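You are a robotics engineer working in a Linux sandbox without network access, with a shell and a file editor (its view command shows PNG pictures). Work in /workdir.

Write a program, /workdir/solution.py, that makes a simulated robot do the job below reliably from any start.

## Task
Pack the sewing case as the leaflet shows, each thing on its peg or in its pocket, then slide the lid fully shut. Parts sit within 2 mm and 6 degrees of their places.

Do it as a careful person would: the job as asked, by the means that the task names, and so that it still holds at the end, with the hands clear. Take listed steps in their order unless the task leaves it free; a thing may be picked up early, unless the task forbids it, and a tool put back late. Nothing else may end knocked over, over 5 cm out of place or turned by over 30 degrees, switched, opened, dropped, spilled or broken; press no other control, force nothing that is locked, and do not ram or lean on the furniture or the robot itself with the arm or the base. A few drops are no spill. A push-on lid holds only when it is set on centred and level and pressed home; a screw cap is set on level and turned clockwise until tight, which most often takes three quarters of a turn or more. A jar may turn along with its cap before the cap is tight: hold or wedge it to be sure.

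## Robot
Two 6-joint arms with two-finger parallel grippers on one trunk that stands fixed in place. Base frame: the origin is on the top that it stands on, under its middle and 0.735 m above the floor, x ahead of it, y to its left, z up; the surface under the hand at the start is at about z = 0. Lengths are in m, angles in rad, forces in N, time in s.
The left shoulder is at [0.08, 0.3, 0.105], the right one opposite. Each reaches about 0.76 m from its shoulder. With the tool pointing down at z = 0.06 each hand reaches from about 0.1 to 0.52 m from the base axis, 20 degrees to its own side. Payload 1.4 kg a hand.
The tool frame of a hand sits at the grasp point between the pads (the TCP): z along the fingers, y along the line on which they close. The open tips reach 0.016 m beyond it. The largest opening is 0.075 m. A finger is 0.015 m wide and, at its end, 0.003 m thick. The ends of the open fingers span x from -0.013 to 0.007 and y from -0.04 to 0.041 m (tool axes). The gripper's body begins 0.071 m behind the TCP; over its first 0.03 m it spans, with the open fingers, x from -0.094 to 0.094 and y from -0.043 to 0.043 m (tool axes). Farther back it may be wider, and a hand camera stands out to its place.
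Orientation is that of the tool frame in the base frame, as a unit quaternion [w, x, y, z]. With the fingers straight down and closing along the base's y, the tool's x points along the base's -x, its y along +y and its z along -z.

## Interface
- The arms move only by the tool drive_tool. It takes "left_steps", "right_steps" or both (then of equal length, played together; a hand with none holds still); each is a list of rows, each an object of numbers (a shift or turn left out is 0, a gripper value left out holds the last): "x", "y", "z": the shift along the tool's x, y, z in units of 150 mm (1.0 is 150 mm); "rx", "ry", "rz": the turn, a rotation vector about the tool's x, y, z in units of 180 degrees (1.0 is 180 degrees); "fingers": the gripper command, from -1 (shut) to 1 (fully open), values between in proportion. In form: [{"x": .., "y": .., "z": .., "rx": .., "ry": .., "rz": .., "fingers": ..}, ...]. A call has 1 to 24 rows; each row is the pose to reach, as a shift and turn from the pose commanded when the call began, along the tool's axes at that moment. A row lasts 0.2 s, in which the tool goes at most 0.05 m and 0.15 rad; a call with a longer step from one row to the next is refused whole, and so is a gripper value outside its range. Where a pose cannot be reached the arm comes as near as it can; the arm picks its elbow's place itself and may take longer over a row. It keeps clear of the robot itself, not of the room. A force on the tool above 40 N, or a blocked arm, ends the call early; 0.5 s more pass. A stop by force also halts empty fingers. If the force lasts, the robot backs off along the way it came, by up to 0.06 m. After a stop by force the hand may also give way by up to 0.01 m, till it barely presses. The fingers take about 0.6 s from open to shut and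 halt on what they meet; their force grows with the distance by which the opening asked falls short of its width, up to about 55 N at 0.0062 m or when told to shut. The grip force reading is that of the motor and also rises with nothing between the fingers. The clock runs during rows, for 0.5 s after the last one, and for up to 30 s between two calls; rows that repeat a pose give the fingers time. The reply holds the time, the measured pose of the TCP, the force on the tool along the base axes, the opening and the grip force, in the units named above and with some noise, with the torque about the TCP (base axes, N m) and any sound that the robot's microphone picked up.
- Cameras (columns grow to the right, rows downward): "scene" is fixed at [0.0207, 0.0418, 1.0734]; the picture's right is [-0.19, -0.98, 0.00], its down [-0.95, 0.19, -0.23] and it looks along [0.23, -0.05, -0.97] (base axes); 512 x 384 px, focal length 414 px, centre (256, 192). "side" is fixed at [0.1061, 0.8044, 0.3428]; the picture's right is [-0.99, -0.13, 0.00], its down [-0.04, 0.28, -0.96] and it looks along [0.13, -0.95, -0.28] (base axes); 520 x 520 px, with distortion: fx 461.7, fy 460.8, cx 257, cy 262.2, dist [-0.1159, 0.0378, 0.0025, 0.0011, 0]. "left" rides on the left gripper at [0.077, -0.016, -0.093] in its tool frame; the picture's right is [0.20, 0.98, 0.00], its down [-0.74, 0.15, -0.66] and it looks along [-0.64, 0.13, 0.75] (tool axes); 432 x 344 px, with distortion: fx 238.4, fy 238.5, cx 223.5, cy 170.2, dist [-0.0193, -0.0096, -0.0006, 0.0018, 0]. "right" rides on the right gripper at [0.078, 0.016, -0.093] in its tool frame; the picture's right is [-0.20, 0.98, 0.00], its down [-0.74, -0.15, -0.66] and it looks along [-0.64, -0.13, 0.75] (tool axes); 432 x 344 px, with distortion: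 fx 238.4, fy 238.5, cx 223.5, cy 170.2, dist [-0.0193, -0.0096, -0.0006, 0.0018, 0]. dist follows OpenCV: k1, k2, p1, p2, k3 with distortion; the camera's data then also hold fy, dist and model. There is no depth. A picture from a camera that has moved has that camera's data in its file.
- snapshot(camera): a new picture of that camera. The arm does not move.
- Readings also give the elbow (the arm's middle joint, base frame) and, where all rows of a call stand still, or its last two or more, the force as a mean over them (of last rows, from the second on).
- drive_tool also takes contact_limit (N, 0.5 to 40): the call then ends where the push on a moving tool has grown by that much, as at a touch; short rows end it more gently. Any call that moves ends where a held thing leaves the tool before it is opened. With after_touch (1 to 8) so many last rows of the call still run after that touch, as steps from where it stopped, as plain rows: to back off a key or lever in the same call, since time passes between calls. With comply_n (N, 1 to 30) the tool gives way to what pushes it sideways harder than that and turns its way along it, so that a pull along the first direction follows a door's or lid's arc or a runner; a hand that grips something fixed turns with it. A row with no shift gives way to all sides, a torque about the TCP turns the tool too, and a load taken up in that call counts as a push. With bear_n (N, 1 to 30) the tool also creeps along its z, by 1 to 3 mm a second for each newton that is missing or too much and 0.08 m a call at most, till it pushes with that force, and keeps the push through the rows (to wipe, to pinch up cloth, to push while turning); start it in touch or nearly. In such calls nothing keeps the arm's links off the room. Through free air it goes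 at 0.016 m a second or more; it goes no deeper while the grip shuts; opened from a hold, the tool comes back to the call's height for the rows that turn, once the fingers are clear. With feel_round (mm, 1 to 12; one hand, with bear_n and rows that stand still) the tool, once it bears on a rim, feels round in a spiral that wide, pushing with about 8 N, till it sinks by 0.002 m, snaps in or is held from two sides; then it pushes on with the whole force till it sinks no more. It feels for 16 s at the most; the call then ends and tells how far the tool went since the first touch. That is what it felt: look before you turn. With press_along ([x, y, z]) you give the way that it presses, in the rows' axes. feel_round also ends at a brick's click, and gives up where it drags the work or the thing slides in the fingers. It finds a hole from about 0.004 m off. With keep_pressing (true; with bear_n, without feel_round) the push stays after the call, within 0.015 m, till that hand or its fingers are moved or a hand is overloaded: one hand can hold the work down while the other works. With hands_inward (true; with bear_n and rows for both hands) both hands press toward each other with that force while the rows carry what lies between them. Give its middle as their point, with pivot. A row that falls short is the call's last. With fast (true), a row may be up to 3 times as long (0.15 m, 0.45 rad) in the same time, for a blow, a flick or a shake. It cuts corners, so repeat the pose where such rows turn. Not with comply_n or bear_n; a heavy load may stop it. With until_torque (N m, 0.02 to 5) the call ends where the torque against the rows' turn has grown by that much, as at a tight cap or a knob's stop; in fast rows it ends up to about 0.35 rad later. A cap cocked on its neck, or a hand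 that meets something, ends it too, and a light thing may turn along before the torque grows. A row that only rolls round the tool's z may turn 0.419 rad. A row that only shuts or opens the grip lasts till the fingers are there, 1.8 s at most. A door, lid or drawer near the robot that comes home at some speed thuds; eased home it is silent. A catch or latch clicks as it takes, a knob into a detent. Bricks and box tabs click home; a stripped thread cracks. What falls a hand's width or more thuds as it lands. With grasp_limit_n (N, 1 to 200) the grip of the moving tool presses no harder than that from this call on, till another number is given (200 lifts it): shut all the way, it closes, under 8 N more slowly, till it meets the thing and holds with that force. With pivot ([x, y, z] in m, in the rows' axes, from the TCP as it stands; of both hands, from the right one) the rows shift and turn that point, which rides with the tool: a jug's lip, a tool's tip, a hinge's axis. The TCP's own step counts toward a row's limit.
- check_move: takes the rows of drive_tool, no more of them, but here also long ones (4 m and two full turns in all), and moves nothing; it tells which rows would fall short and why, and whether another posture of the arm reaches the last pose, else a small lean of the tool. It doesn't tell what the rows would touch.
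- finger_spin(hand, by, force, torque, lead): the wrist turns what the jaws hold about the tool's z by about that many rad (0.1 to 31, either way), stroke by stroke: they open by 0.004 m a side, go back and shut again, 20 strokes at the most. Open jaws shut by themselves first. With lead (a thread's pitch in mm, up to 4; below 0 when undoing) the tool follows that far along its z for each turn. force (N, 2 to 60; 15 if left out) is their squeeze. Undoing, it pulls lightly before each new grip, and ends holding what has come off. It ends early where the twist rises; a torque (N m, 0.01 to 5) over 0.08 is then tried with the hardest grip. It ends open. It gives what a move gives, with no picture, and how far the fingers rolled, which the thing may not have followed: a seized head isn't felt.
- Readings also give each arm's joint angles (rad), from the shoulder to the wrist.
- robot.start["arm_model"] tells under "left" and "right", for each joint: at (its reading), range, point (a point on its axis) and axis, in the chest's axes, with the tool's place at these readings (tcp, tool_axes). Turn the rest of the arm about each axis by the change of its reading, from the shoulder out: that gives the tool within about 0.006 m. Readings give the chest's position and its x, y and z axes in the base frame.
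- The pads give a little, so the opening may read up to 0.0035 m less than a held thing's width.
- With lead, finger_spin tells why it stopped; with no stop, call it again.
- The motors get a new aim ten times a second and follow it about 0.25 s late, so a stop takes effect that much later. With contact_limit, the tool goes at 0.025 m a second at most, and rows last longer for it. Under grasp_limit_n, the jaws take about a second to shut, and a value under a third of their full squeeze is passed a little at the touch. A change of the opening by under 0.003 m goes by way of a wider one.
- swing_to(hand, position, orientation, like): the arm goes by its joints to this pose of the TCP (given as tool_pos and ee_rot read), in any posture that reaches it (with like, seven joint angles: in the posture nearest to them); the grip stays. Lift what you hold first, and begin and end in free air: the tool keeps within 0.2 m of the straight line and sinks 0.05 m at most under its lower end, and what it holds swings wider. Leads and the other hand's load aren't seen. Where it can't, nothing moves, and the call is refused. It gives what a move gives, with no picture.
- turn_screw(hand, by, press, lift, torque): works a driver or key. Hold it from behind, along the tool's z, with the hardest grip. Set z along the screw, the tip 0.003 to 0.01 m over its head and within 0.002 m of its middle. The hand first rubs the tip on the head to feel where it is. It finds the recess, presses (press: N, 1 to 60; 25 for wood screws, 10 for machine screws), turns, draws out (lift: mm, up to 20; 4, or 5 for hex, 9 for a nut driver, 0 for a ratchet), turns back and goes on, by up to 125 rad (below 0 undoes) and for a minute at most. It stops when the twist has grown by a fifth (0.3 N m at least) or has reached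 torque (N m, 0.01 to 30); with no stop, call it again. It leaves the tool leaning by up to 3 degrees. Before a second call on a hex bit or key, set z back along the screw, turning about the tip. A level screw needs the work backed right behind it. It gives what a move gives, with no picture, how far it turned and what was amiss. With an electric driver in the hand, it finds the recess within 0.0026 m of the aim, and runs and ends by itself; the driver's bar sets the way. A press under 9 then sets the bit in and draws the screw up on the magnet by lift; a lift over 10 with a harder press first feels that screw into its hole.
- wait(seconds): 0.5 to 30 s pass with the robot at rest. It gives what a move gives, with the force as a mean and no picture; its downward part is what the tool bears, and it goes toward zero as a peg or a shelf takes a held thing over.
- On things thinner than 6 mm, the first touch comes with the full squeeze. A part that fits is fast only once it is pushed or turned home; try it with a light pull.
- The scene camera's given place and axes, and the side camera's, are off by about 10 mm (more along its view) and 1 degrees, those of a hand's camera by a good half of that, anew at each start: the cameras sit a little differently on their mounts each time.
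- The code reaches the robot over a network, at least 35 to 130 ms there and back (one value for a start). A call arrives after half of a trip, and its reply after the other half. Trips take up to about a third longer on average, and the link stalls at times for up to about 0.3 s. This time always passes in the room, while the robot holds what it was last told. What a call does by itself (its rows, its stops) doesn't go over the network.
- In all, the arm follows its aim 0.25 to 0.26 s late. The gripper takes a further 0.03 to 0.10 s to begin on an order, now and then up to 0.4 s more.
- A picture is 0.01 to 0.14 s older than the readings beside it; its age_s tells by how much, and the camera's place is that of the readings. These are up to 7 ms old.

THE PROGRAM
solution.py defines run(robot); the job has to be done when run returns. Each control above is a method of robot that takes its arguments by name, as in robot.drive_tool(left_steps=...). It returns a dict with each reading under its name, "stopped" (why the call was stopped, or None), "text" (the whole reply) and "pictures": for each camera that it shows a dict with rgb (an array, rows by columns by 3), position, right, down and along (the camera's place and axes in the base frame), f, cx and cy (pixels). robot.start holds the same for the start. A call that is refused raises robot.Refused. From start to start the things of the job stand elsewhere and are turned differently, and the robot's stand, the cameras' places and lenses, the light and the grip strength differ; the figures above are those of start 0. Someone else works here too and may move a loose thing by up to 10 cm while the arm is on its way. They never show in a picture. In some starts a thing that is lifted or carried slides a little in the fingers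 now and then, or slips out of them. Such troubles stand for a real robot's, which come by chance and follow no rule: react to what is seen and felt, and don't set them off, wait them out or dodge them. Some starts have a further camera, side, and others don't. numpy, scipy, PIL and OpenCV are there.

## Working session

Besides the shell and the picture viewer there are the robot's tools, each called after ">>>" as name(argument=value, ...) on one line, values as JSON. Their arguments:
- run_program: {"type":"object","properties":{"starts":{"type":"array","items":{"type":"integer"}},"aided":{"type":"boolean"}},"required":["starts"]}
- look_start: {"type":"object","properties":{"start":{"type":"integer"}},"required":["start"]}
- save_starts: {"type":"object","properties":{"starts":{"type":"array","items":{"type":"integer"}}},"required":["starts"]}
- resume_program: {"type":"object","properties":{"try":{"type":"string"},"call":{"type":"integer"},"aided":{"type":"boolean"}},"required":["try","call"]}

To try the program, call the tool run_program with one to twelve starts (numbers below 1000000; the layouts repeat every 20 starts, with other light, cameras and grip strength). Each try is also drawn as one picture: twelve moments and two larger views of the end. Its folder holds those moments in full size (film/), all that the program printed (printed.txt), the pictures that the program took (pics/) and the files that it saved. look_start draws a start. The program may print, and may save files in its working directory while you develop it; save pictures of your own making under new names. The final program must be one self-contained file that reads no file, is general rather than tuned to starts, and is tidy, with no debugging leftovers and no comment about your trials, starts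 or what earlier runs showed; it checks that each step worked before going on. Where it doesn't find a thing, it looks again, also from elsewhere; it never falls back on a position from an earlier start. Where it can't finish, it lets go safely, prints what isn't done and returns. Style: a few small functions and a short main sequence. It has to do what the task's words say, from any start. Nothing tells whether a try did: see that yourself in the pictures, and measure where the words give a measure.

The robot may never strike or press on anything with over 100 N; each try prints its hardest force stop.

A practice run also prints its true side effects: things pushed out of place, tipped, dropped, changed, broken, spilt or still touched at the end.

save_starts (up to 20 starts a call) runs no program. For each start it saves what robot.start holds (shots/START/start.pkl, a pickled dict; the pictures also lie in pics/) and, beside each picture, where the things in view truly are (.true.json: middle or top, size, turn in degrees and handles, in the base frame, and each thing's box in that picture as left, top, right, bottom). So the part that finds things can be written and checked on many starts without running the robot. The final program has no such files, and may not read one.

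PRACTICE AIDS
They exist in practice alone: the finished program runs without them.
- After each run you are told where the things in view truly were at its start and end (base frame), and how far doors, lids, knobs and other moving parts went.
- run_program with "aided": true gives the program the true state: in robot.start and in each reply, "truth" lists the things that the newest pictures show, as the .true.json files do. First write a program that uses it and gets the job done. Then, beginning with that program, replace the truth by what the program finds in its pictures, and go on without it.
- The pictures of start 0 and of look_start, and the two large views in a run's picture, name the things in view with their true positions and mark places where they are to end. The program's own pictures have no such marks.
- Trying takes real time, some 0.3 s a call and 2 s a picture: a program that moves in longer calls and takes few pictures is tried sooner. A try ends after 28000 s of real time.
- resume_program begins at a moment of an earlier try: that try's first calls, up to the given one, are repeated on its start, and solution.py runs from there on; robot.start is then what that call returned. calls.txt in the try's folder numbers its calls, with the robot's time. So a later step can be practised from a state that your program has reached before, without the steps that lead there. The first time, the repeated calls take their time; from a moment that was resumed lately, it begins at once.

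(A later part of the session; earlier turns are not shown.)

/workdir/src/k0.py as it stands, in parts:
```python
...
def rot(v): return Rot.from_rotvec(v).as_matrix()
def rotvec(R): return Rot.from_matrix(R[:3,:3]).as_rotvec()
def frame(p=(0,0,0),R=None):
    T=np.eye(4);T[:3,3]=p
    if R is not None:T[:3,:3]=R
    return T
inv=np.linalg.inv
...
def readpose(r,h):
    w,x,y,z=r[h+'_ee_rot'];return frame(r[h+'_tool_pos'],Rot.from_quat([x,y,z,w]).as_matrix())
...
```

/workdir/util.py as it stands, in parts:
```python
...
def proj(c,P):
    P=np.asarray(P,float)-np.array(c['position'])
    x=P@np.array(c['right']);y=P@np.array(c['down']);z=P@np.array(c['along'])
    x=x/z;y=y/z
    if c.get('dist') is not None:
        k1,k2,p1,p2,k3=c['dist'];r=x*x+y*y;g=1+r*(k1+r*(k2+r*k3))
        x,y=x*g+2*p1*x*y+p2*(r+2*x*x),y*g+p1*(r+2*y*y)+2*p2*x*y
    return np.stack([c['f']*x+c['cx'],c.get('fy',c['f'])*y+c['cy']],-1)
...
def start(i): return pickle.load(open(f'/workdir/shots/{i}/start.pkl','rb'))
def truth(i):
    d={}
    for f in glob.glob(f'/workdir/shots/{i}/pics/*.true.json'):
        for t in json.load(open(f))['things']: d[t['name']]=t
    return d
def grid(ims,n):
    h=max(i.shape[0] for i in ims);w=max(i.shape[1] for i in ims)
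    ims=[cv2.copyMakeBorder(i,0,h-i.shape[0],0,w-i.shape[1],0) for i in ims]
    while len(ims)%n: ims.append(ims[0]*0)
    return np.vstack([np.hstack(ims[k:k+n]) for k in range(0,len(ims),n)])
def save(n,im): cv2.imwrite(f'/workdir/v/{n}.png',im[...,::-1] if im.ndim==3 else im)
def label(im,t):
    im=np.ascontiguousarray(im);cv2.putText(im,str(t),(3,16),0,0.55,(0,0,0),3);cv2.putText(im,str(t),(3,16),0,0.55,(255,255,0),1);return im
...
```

View /workdir/v/a.png

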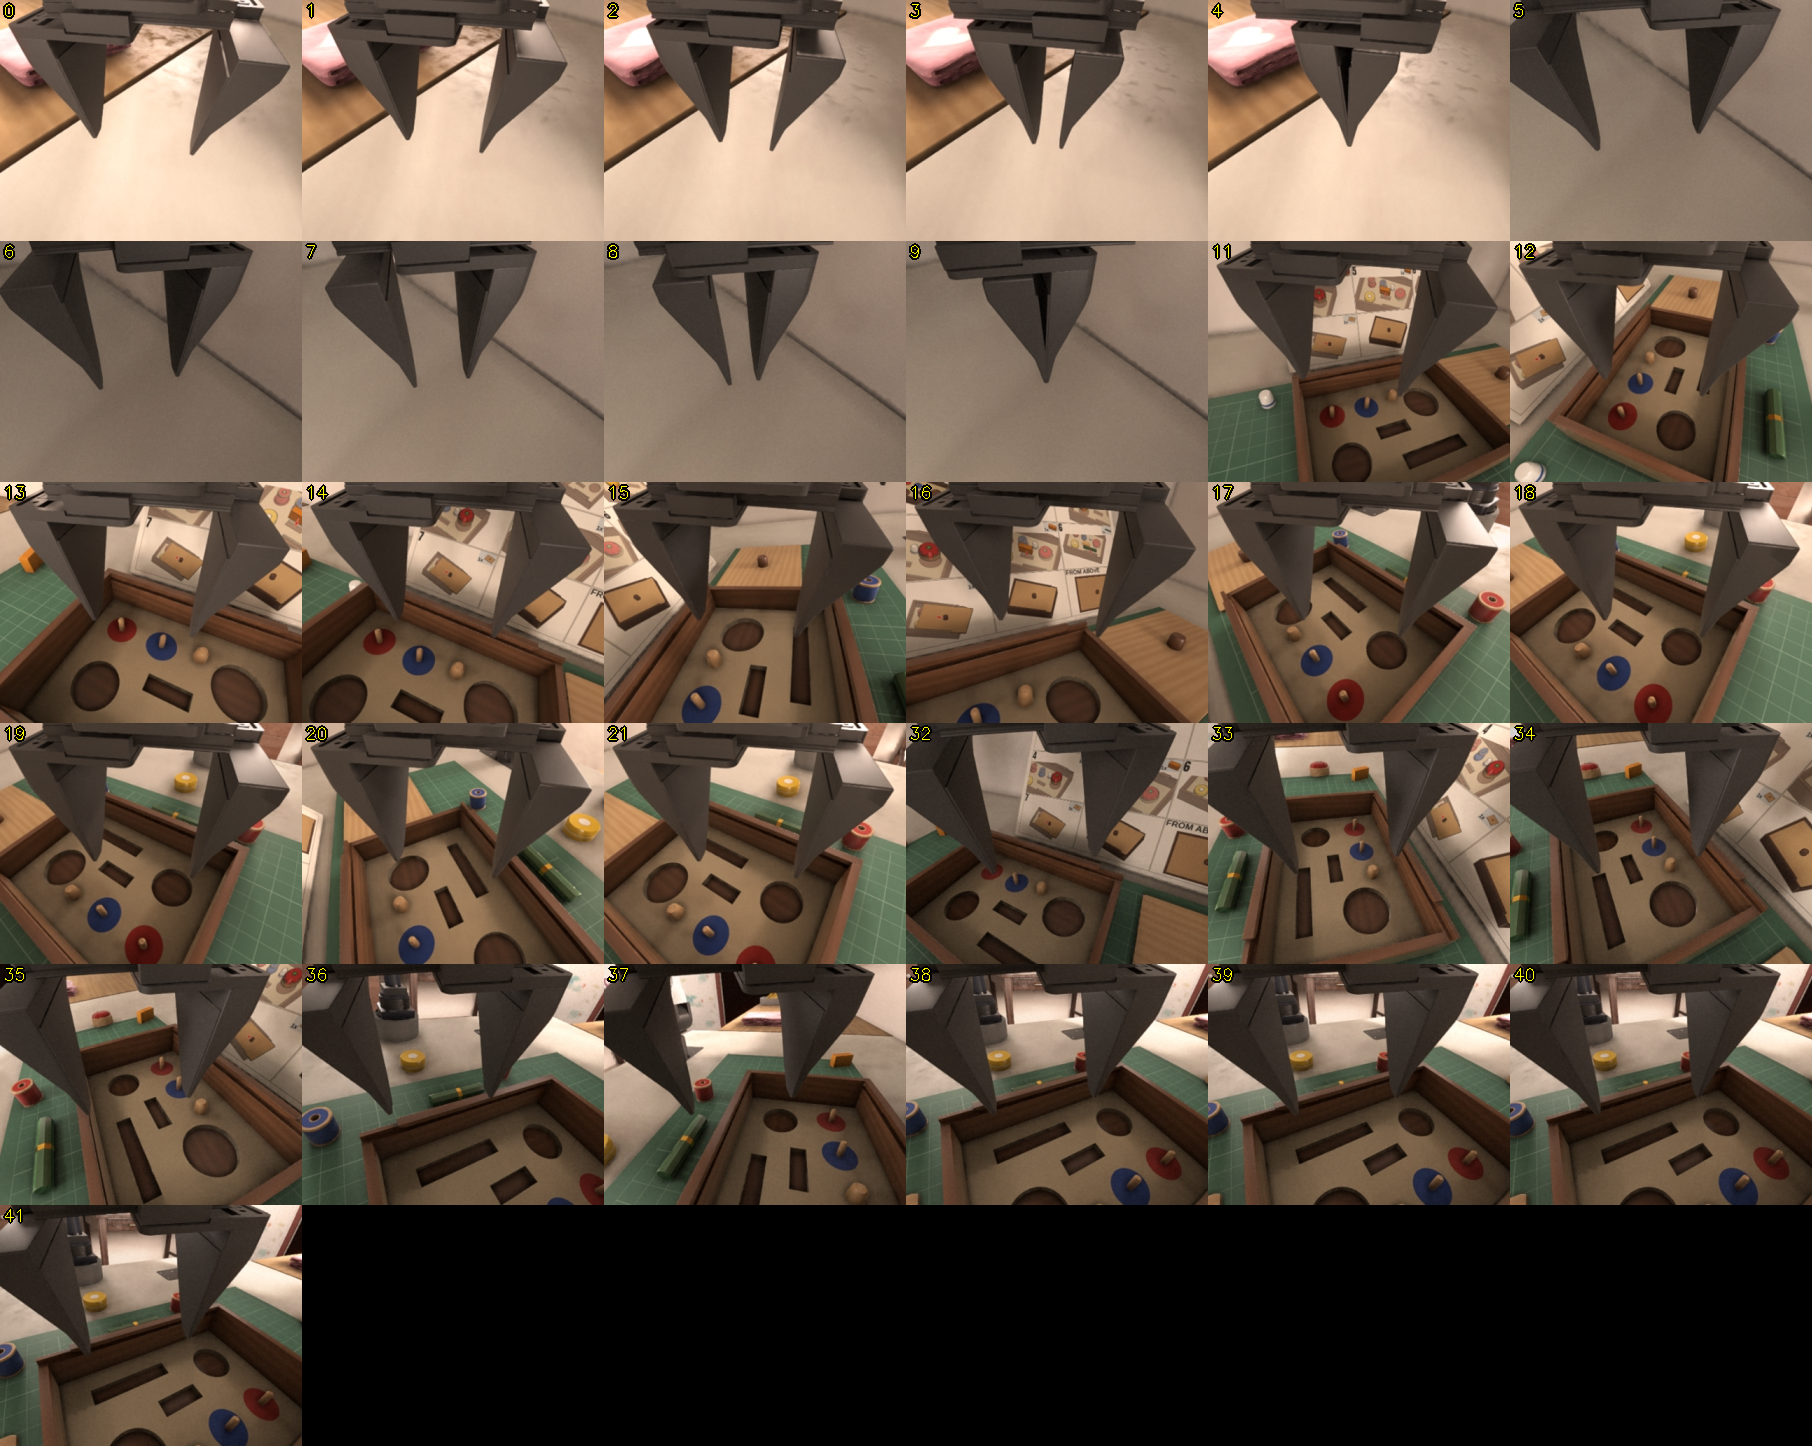

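View /workdir/v/b.png

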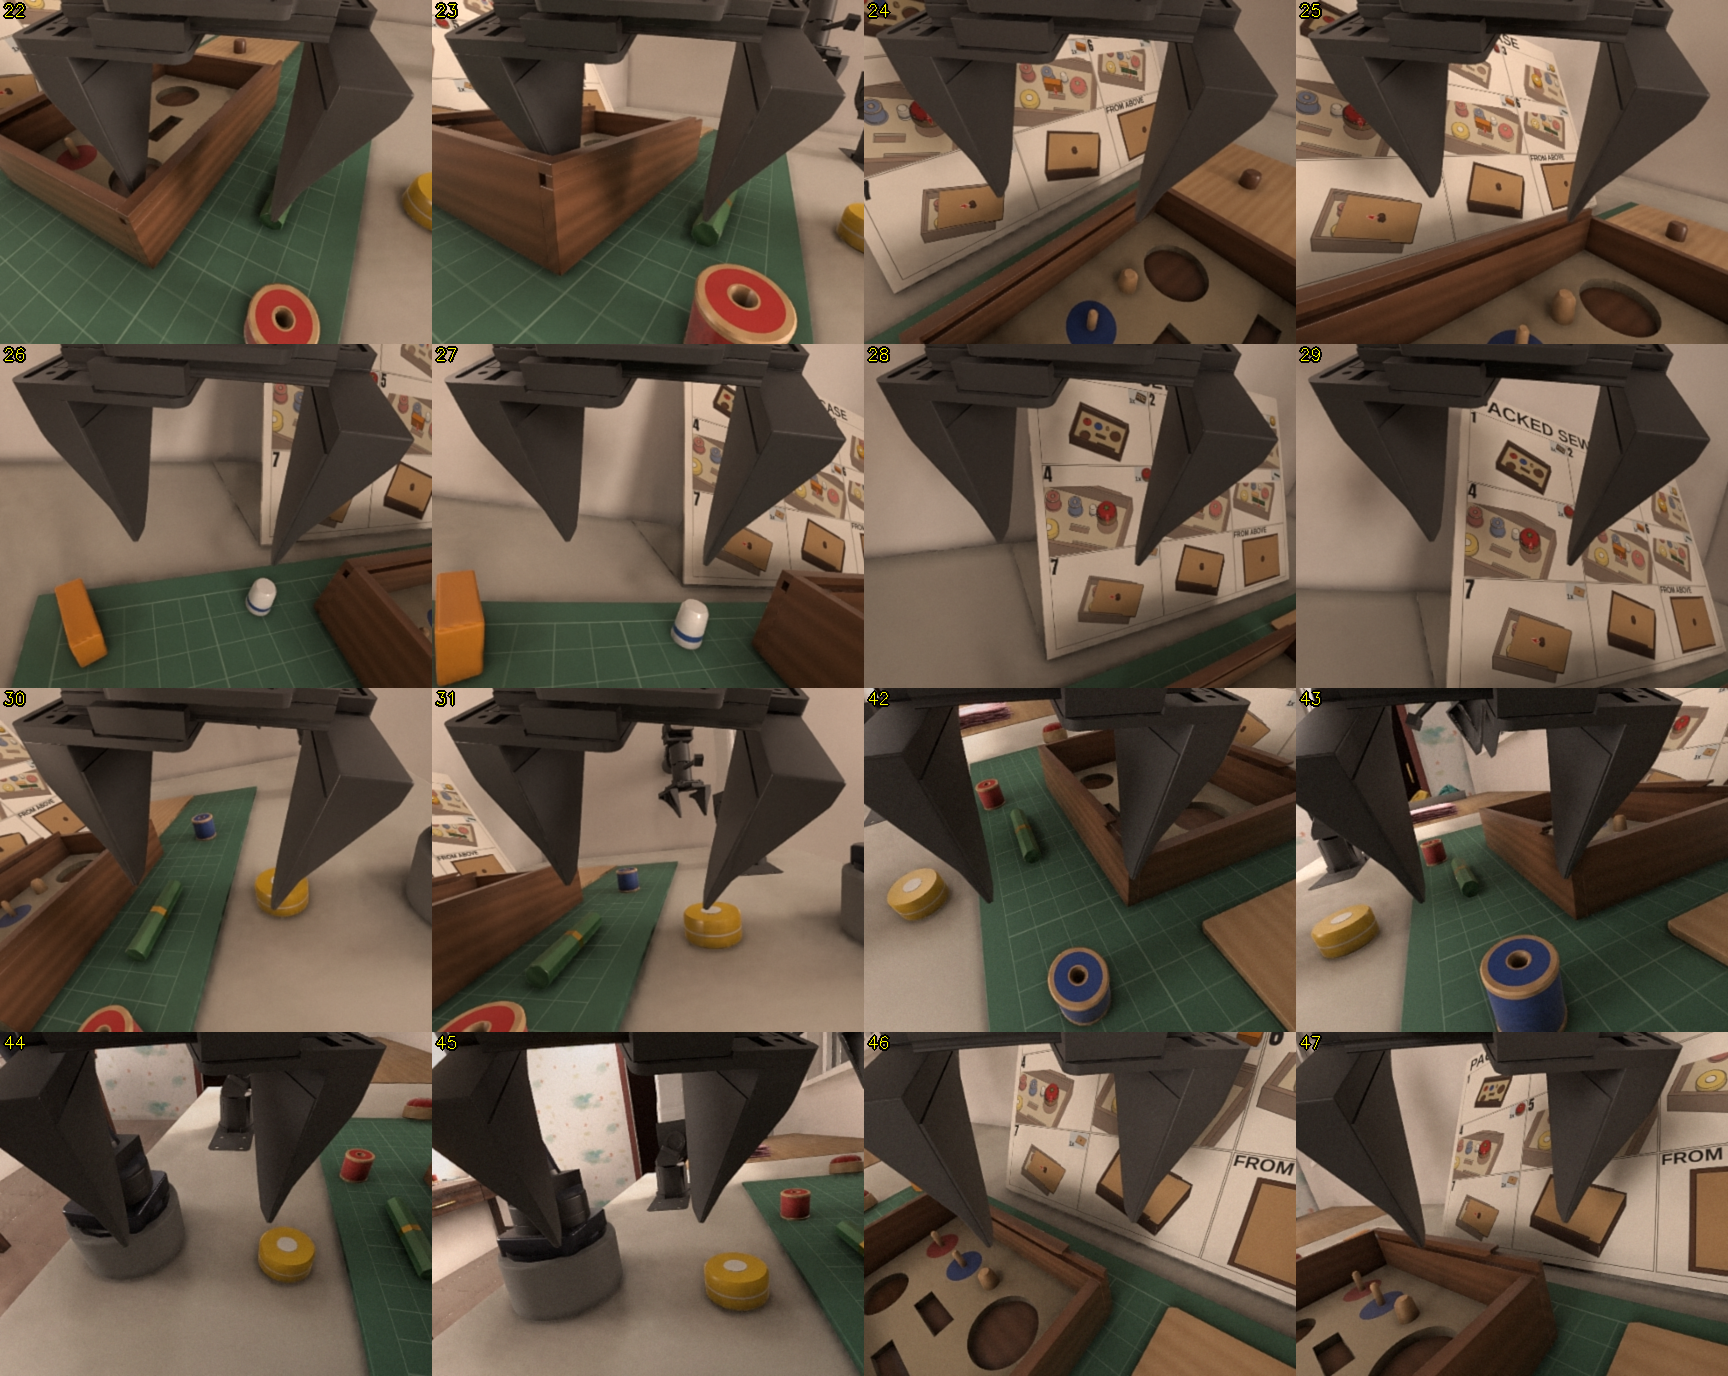

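```bash
cd /workdir; cat >> util.py <<'E'
def crop(im,x0,y0,x1,y1,s=4,flip=True):
    if flip: im=im[::-1,::-1]
    return cv2.resize(np.ascontiguousarray(im[max(y0,0):y1,max(x0,0):x1]),None,fx=s,fy=s,interpolation=cv2.INTER_CUBIC)
def bright(im,g=0.7): return (255*(im/255.)**g).astype(np.uint8)
def camT(c):
    from k0 import frame,Rot
    return frame(c['position'],Rot.from_matrix(np.array([c['right'],c['down'],c['along']]).T).as_matrix())
E
python3 -c "
from util import *
from k0 import *
for i in (0,1,5,16):
  s=start(i)
  for h in ('left','right'):
    T=inv(readpose(s,h))@camT(s['pictures'][h]);print(i,h,T[:3,3]*1000,np.degrees(rotvec(T)))
log=pickle.load(open('runs/005_start16/log.pkl','rb'))
I=lambda i:bright(log[i]['pic']['rgb'])
l0=pickle.load(open('runs/003_start0/log.pkl','rb'))
save('a',grid([crop(I(23),70,140,190,290),crop(I(23),240,194,380,344),crop(I(46),140,160,280,310),crop(I(47),40,194,190,344),crop(I(33),20,160,170,310),crop(I(27),220,220,370,344)],3))
save('b',grid([label(cv2.resize(start(i)['pictures'][h]['rgb'][::-1,::-1],None,fx=0.5,fy=0.5,interpolation=cv2.INTER_AREA),i) for h in ('left','right') for i in range(20)],8))
"
```

```text
0 left [ 77.253 -14.909 -94.56 ] [-34.315 -27.912  74.659]
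0 right [ 77.953  16.428 -93.458] [-29.571 -36.109  96.855]
1 left [ 77.965 -15.908 -94.693] [-34.243 -27.985  74.687]
1 right [ 78.225  15.869 -93.502] [-29.54  -36.29   96.775]
5 left [ 77.297 -16.445 -94.566] [-34.292 -27.993  74.782]
5 right [ 77.157  16.208 -93.505] [-29.473 -36.325  96.786]
16 left [ 78.051 -15.706 -94.34 ] [-34.342 -27.951  74.741]
16 right [ 77.716  15.902 -93.388] [-29.495 -36.334  96.801]
```

View /workdir/v/a.png

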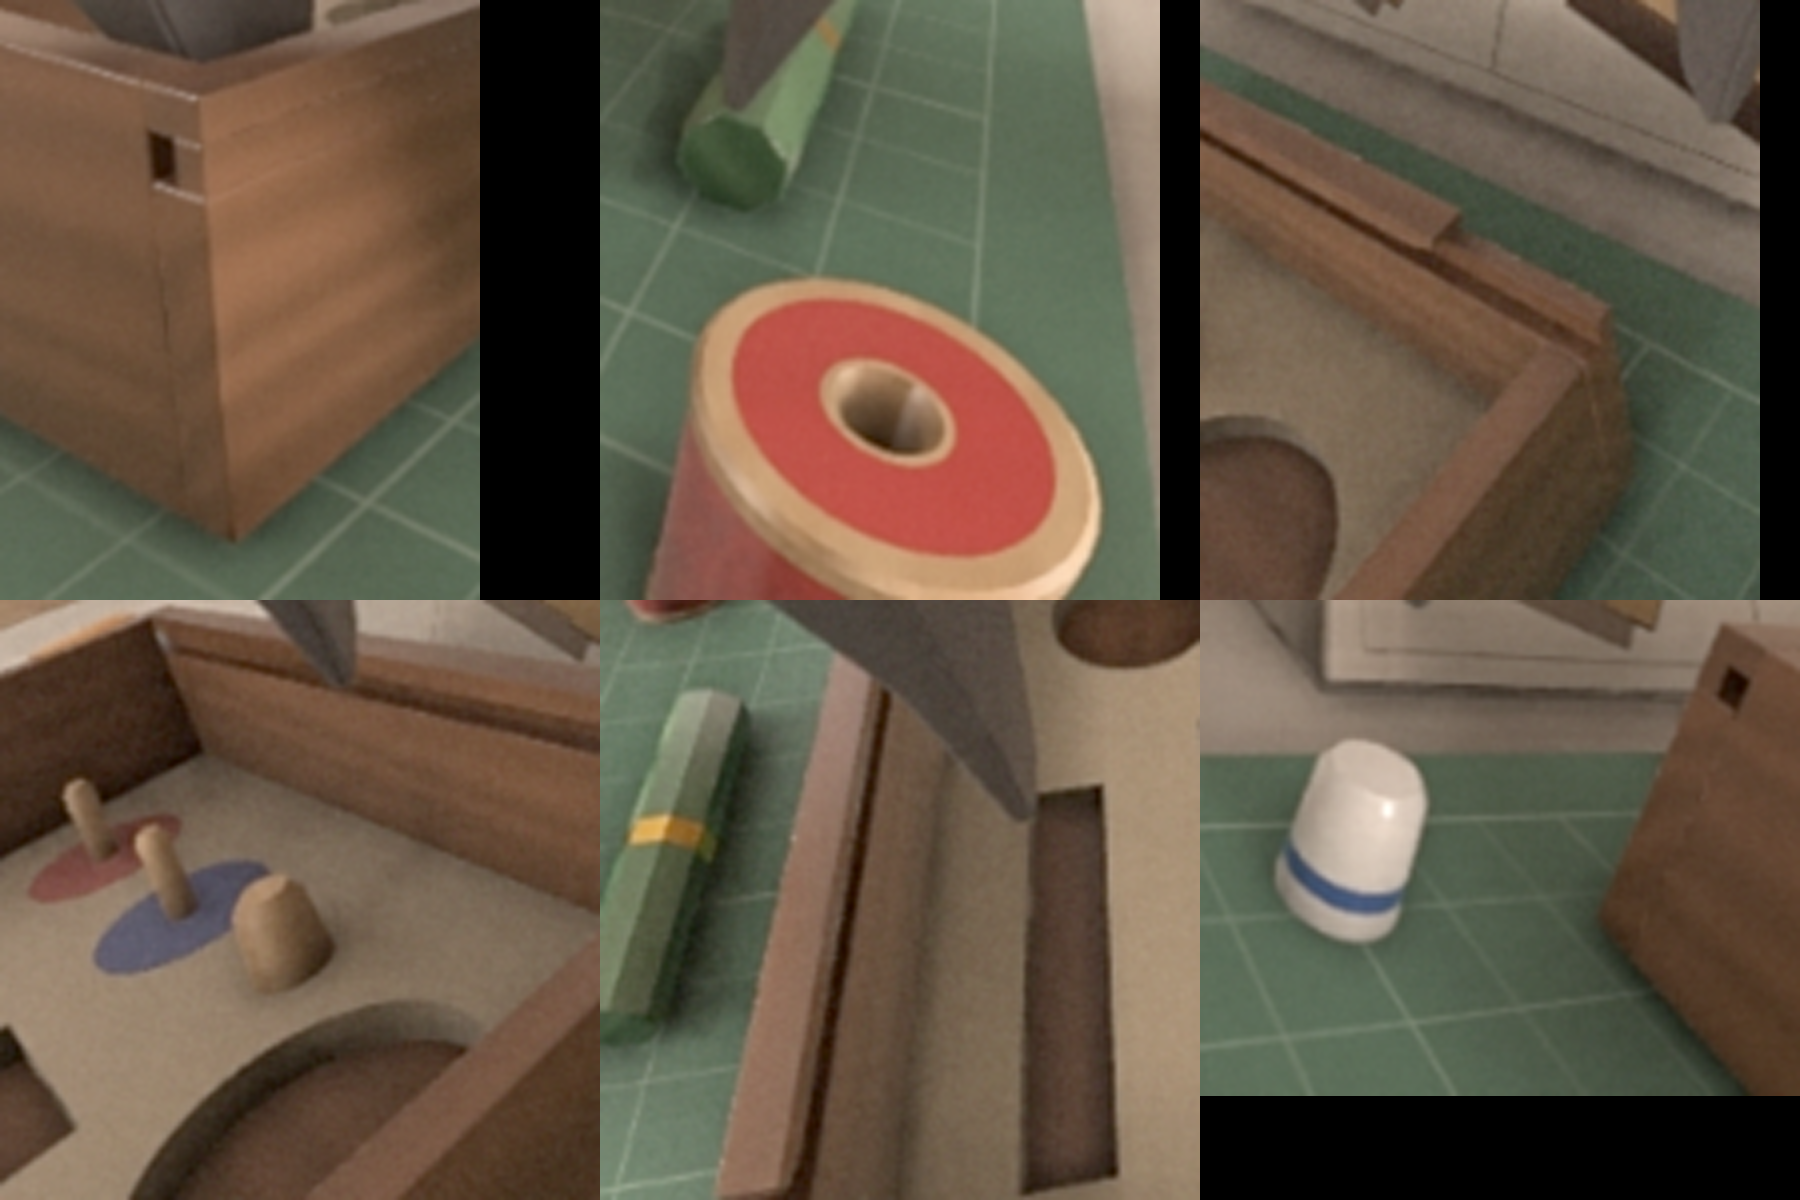

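View /workdir/v/b.png

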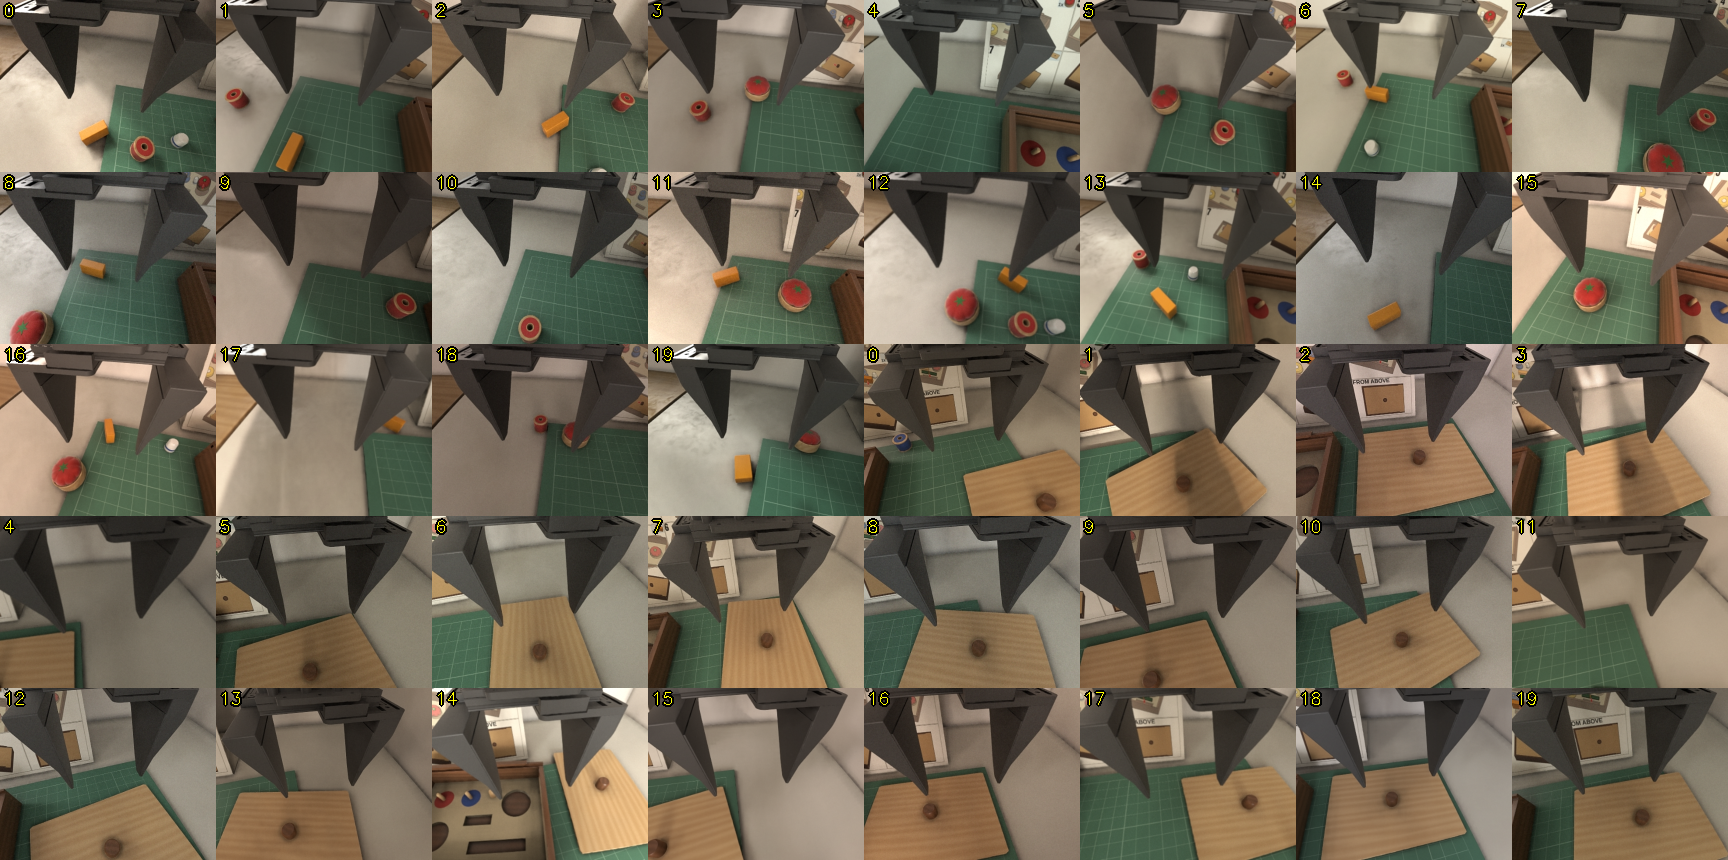

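```bash
cd /workdir; python3 -c "
from util import *
from k0 import *
from scipy.optimize import least_squares
log=pickle.load(open('runs/005_start16/log.pkl','rb'))
def gridded(im,s,x0=0,y0=0,st=20):
    im=np.ascontiguousarray(im)
    for x in range(-(-x0//st)*st,x0+im.shape[1]//s,st):
        cv2.putText(im,str(x),(int((x-x0+.5)*s),10),0,0.35,(255,255,0))
        for y in range(-(-y0//st)*st,y0+im.shape[0]//s,st):cv2.circle(im,(int((x-x0+.5)*s),int((y-y0+.5)*s)),1,(0,255,255),-1)
    for y in range(-(-y0//st)*st,y0+im.shape[0]//s,st):cv2.putText(im,str(y),(0,int((y-y0+.5)*s)),0,0.35,(255,255,0))
    return im
save('a',grid([gridded(crop(bright(log[i]['pic']['rgb']),0,0,432,236,4),4) for i in (0,3)],1))
c=start(14)['pictures']['right'];t=truth(14)['wooden sewing case']
def rect(c,t,z=0.012):
    X,Y=np.meshgrid(np.arange(-130,130,1/3),np.arange(100,-100,-1/3))
    P=np.stack([X/1000,Y/1000,X*0+z+0.006],-1)@rot([0,0,np.radians(t['yaw'])]).T+[*t['centre'][:2],0]
    uv=proj(c,P).astype(np.float32);return cv2.remap(c['rgb'],uv[...,0],uv[...,1],cv2.INTER_CUBIC)
save('b',grid([gridded(bright(rect(start(i)['pictures']['scene'],truth(i)['wooden sewing case'])),3,-130,-100) for i in (19,7)],2))
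print([l['r'][l['h']+'_grip_width'] for l in log[:10]])
"
```

```text
[0.075, 0.056, 0.038, 0.019, 0.0, 0.075, 0.056, 0.038, 0.019, 0.0]
```

View /workdir/v/a.png

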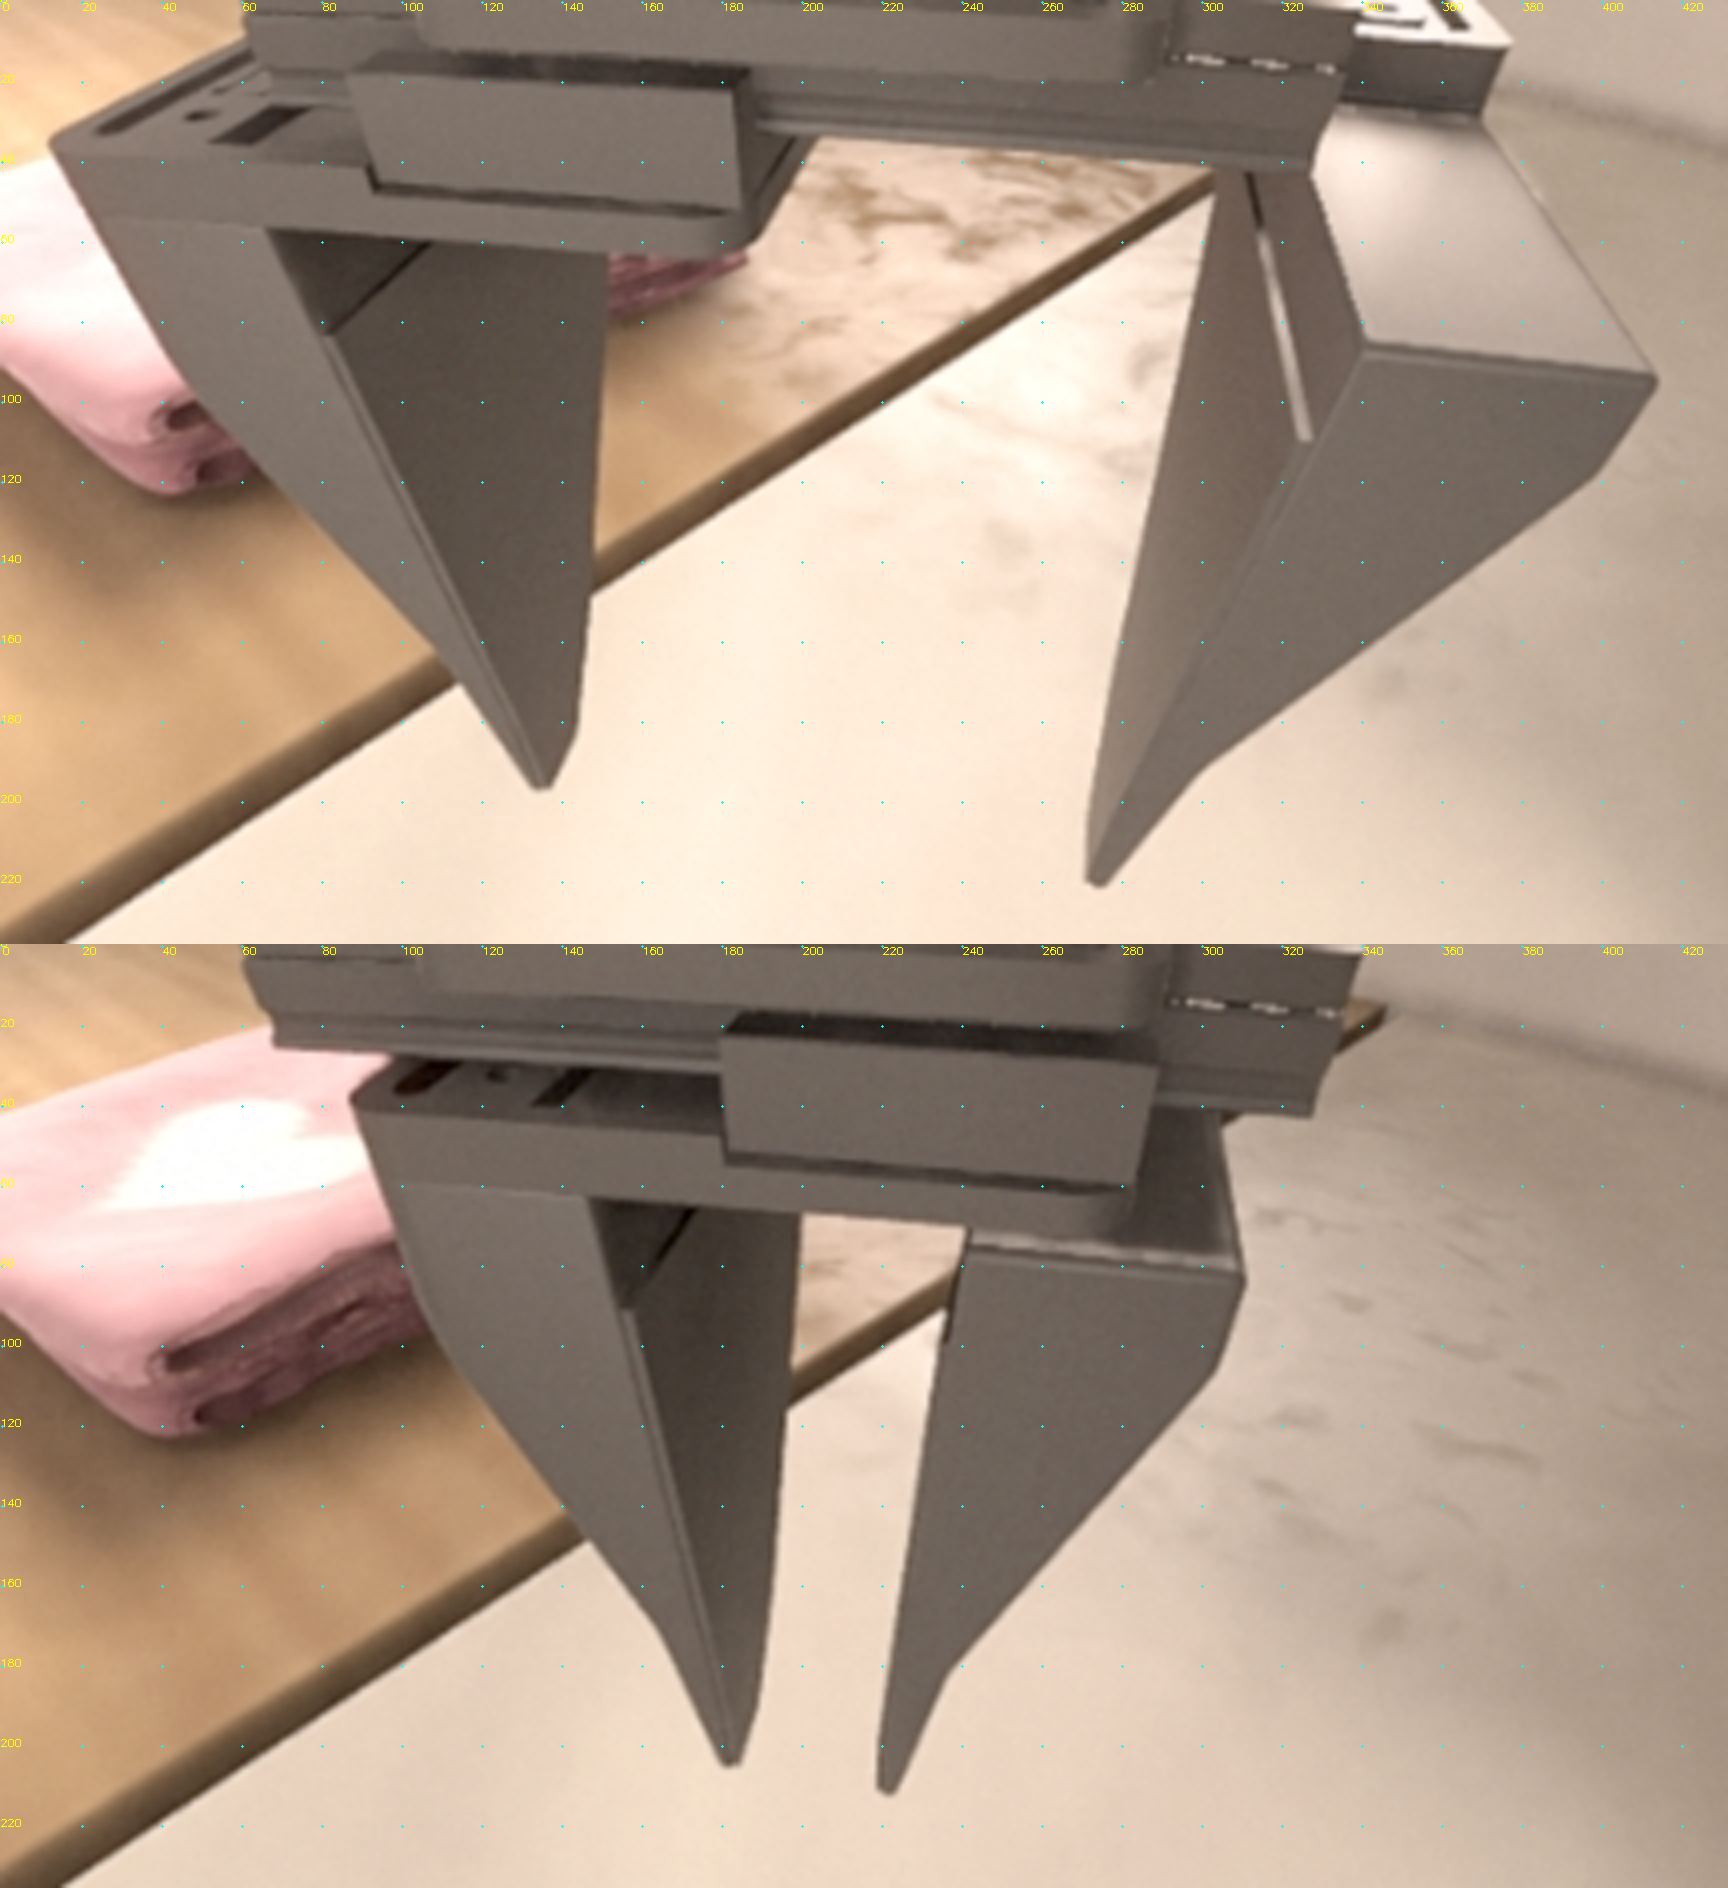

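View /workdir/v/b.png

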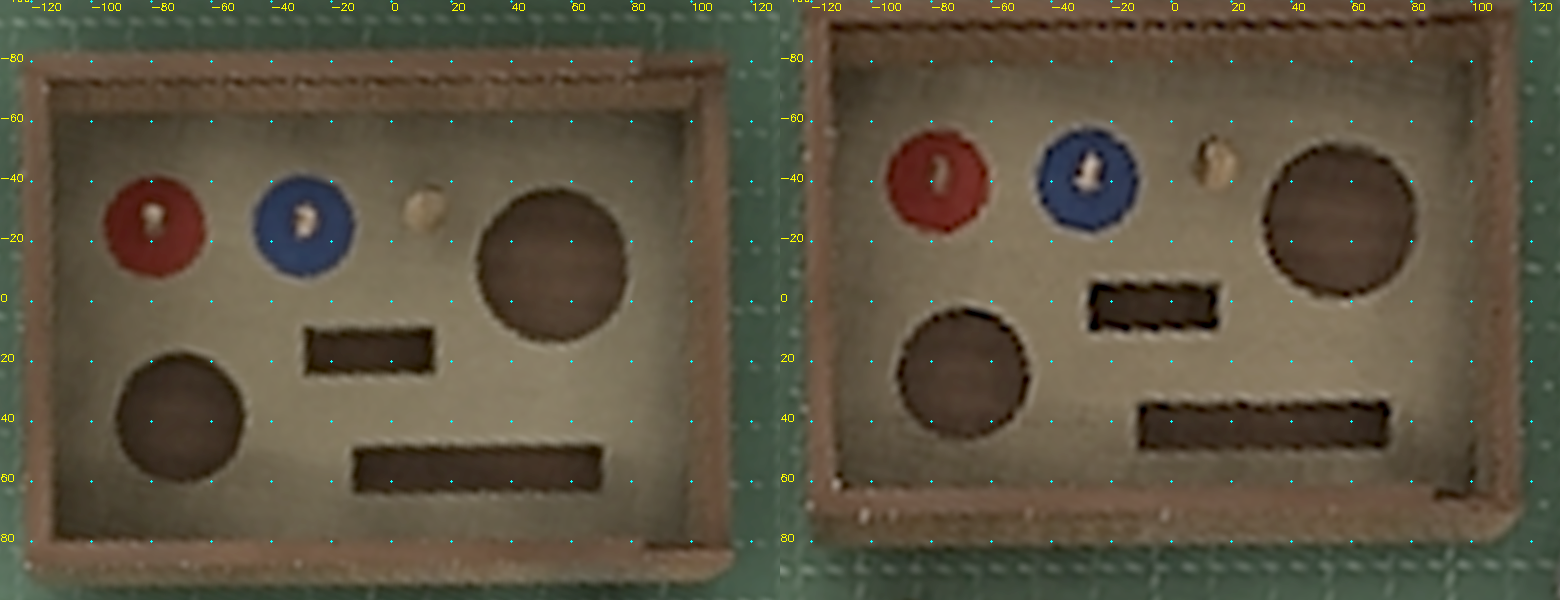

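```bash
cd /workdir; python3 -c "
from util import *
from k0 import *
from scipy.optimize import least_squares
log=pickle.load(open('runs/005_start16/log.pkl','rb'))
for l in log[:10:2]+log[20:24]:
    T=inv(readpose(l['r'],l['h']))@camT(l['pic']);print(l['h'],T[:3,3]*1000,np.degrees(rotvec(T)))
l=log[0];T=inv(readpose(l['r'],'left'))@camT(l['pic'])
c=dict(l['pic'],position=T[:3,3],right=T[:3,0],down=T[:3,1],along=T[:3,2])
for s,n,a,b in [(-1,'tip',(274,221),(221,212)),(-1,'kink',(300,191.5),(237,181)),(-1,'base',(398,119),(304,106)),(-1,'topo',(414,94),(311,82)),(-1,'topi',(341,85),(242,74)),(-1,'padtop',(326,110),(235,99)),(1,'tip',(135,197),(182,205.5)),(1,'far',(144,182),(189,190)),(1,'kink',(110,165),(165,171)),(1,'base',(44,92),(109,96)),(1,'topo',(12,35),(87,38)),(1,'padtop',(82,83),(157,91)),(1,'slide',(184,53),(283,62)),(0,'rail',(328,43),(328,43))]:
    if s==0:continue
    uv=np.array([431.5,343.5])-np.array([a,b])
    r=least_squares(lambda p:(proj(c,p+np.array([[0,s*.0375,0],[0,s*.0094,0]]))-uv).ravel(),[0,0,-0.02]);print(s,n,r.x*1000,r.fun)
"
```

```text
left [ 78.132 -15.598 -94.232] [-34.411 -27.945  74.664]
left [ 77.998 -15.552 -94.332] [-34.379 -27.934  74.679]
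left [ 77.998 -15.552 -94.332] [-34.337 -27.933  74.711]
right [ 77.582  15.763 -93.523] [-29.514 -36.207  96.78 ]
right [ 77.641  15.87  -93.523] [-29.493 -36.205  96.854]
left [ 77.506 -16.511 -94.459] [-34.284 -28.051  74.657]
left [ 77.087 -16.487 -94.155] [-34.4   -27.952  74.774]
left [ 77.559 -16.443 -94.421] [-34.341 -27.949  74.771]
left [ 77.297 -16.306 -94.384] [-34.268 -27.89   74.888]
-1 tip [ 9.633  0.961 15.869] [ 0.027 -0.154 -0.028  0.159]
-1 kink [ 8.183 -5.099 -9.895] [-0.038  0.242  0.04  -0.25 ]
-1 base [  8.634 -22.556 -51.892] [-0.08   0.6    0.074 -0.622]
-1 topo [  9.029 -22.101 -60.312] [ 0.009 -0.072 -0.008  0.075]
-1 topi [  9.367  -2.159 -60.617] [-0.025  0.225  0.024 -0.236]
-1 padtop [  9.94   -0.823 -52.49 ] [-0.017  0.138  0.016 -0.144]
1 tip [ 8.479  4.419 18.229] [ 0.012 -0.068 -0.012  0.066]
1 far [-2.595  3.242 17.753] [ 0.037 -0.223 -0.036  0.217]
1 kink [ 9.204 10.325 -9.287] [-0.22   1.377  0.212 -1.33 ]
1 base [  6.976  28.053 -45.517] [-0.171  1.605  0.173 -1.525]
1 topo [  7.554  28.204 -66.571] [-0.026  0.612  0.037 -0.568]
1 padtop [  9.554   6.841 -52.052] [ 0.003 -0.028 -0.003  0.026]
1 slide [  9.747 -31.799 -65.437] [-0.003  0.031  0.003 -0.029]
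```

>>> save_starts(starts=[20,21,22,23,24,25,26,27,28,29,30,31,32,33,34,35,36,37,38,39])

```text
shots/20: start.pkl, pics/000_scene.true.json, pics/000_right.true.json, pics/000_left.true.json, pics/000_side.true.json
shots/21: start.pkl, pics/000_scene.true.json, pics/000_right.true.json, pics/000_left.true.json, pics/000_side.true.json
shots/22: start.pkl, pics/000_scene.true.json, pics/000_right.true.json, pics/000_left.true.json, pics/000_side.true.json
shots/23: start.pkl, pics/000_scene.true.json, pics/000_right.true.json, pics/000_left.true.json, pics/000_side.true.json
shots/24: start.pkl, pics/000_scene.true.json, pics/000_right.true.json, pics/000_left.true.json, pics/000_side.true.json
shots/25: start.pkl, pics/000_scene.true.json, pics/000_right.true.json, pics/000_left.true.json, pics/000_side.true.json
shots/26: start.pkl, pics/000_scene.true.json, pics/000_right.true.json, pics/000_left.true.json, pics/000_side.true.json
shots/27: start.pkl, pics/000_scene.true.json, pics/000_right.true.json, pics/000_left.true.json, pics/000_side.true.json
shots/28: start.pkl, pics/000_scene.true.json, pics/000_right.true.json, pics/000_left.true.json, pics/000_side.true.json
shots/29: start.pkl, pics/000_scene.true.json, pics/000_right.true.json, pics/000_left.true.json, pics/000_side.true.json
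shots/30: start.pkl, pics/000_scene.true.json, pics/000_right.true.json, pics/000_left.true.json, pics/000_side.true.json
shots/31: start.pkl, pics/000_scene.true.json, pics/000_right.true.json, pics/000_left.true.json, pics/000_side.true.json
shots/32: start.pkl, pics/000_scene.true.json, pics/000_right.true.json, pics/000_left.true.json, pics/000_side.true.json
shots/33: start.pkl, pics/000_scene.true.json, pics/000_right.true.json, pics/000_left.true.json, pics/000_side.true.json
shots/34: start.pkl, pics/000_scene.true.json, pics/000_right.true.json, pics/000_left.true.json, pics/000_side.true.json
shots/35: start.pkl, pics/000_scene.true.json, pics/000_right.true.json, pics/000_left.true.json, pics/000_side.true.json
shots/36: start.pkl, pics/000_scene.true.json, pics/000_right.true.json, pics/000_left.true.json, pics/000_side.true.json
shots/37: start.pkl, pics/000_scene.true.json, pics/000_right.true.json, pics/000_left.true.json, pics/000_side.true.json
shots/38: start.pkl, pics/000_scene.true.json, pics/000_right.true.json, pics/000_left.true.json, pics/000_side.true.json
shots/39: start.pkl, pics/000_scene.true.json, pics/000_right.true.json, pics/000_left.true.json, pics/000_side.true.json
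```

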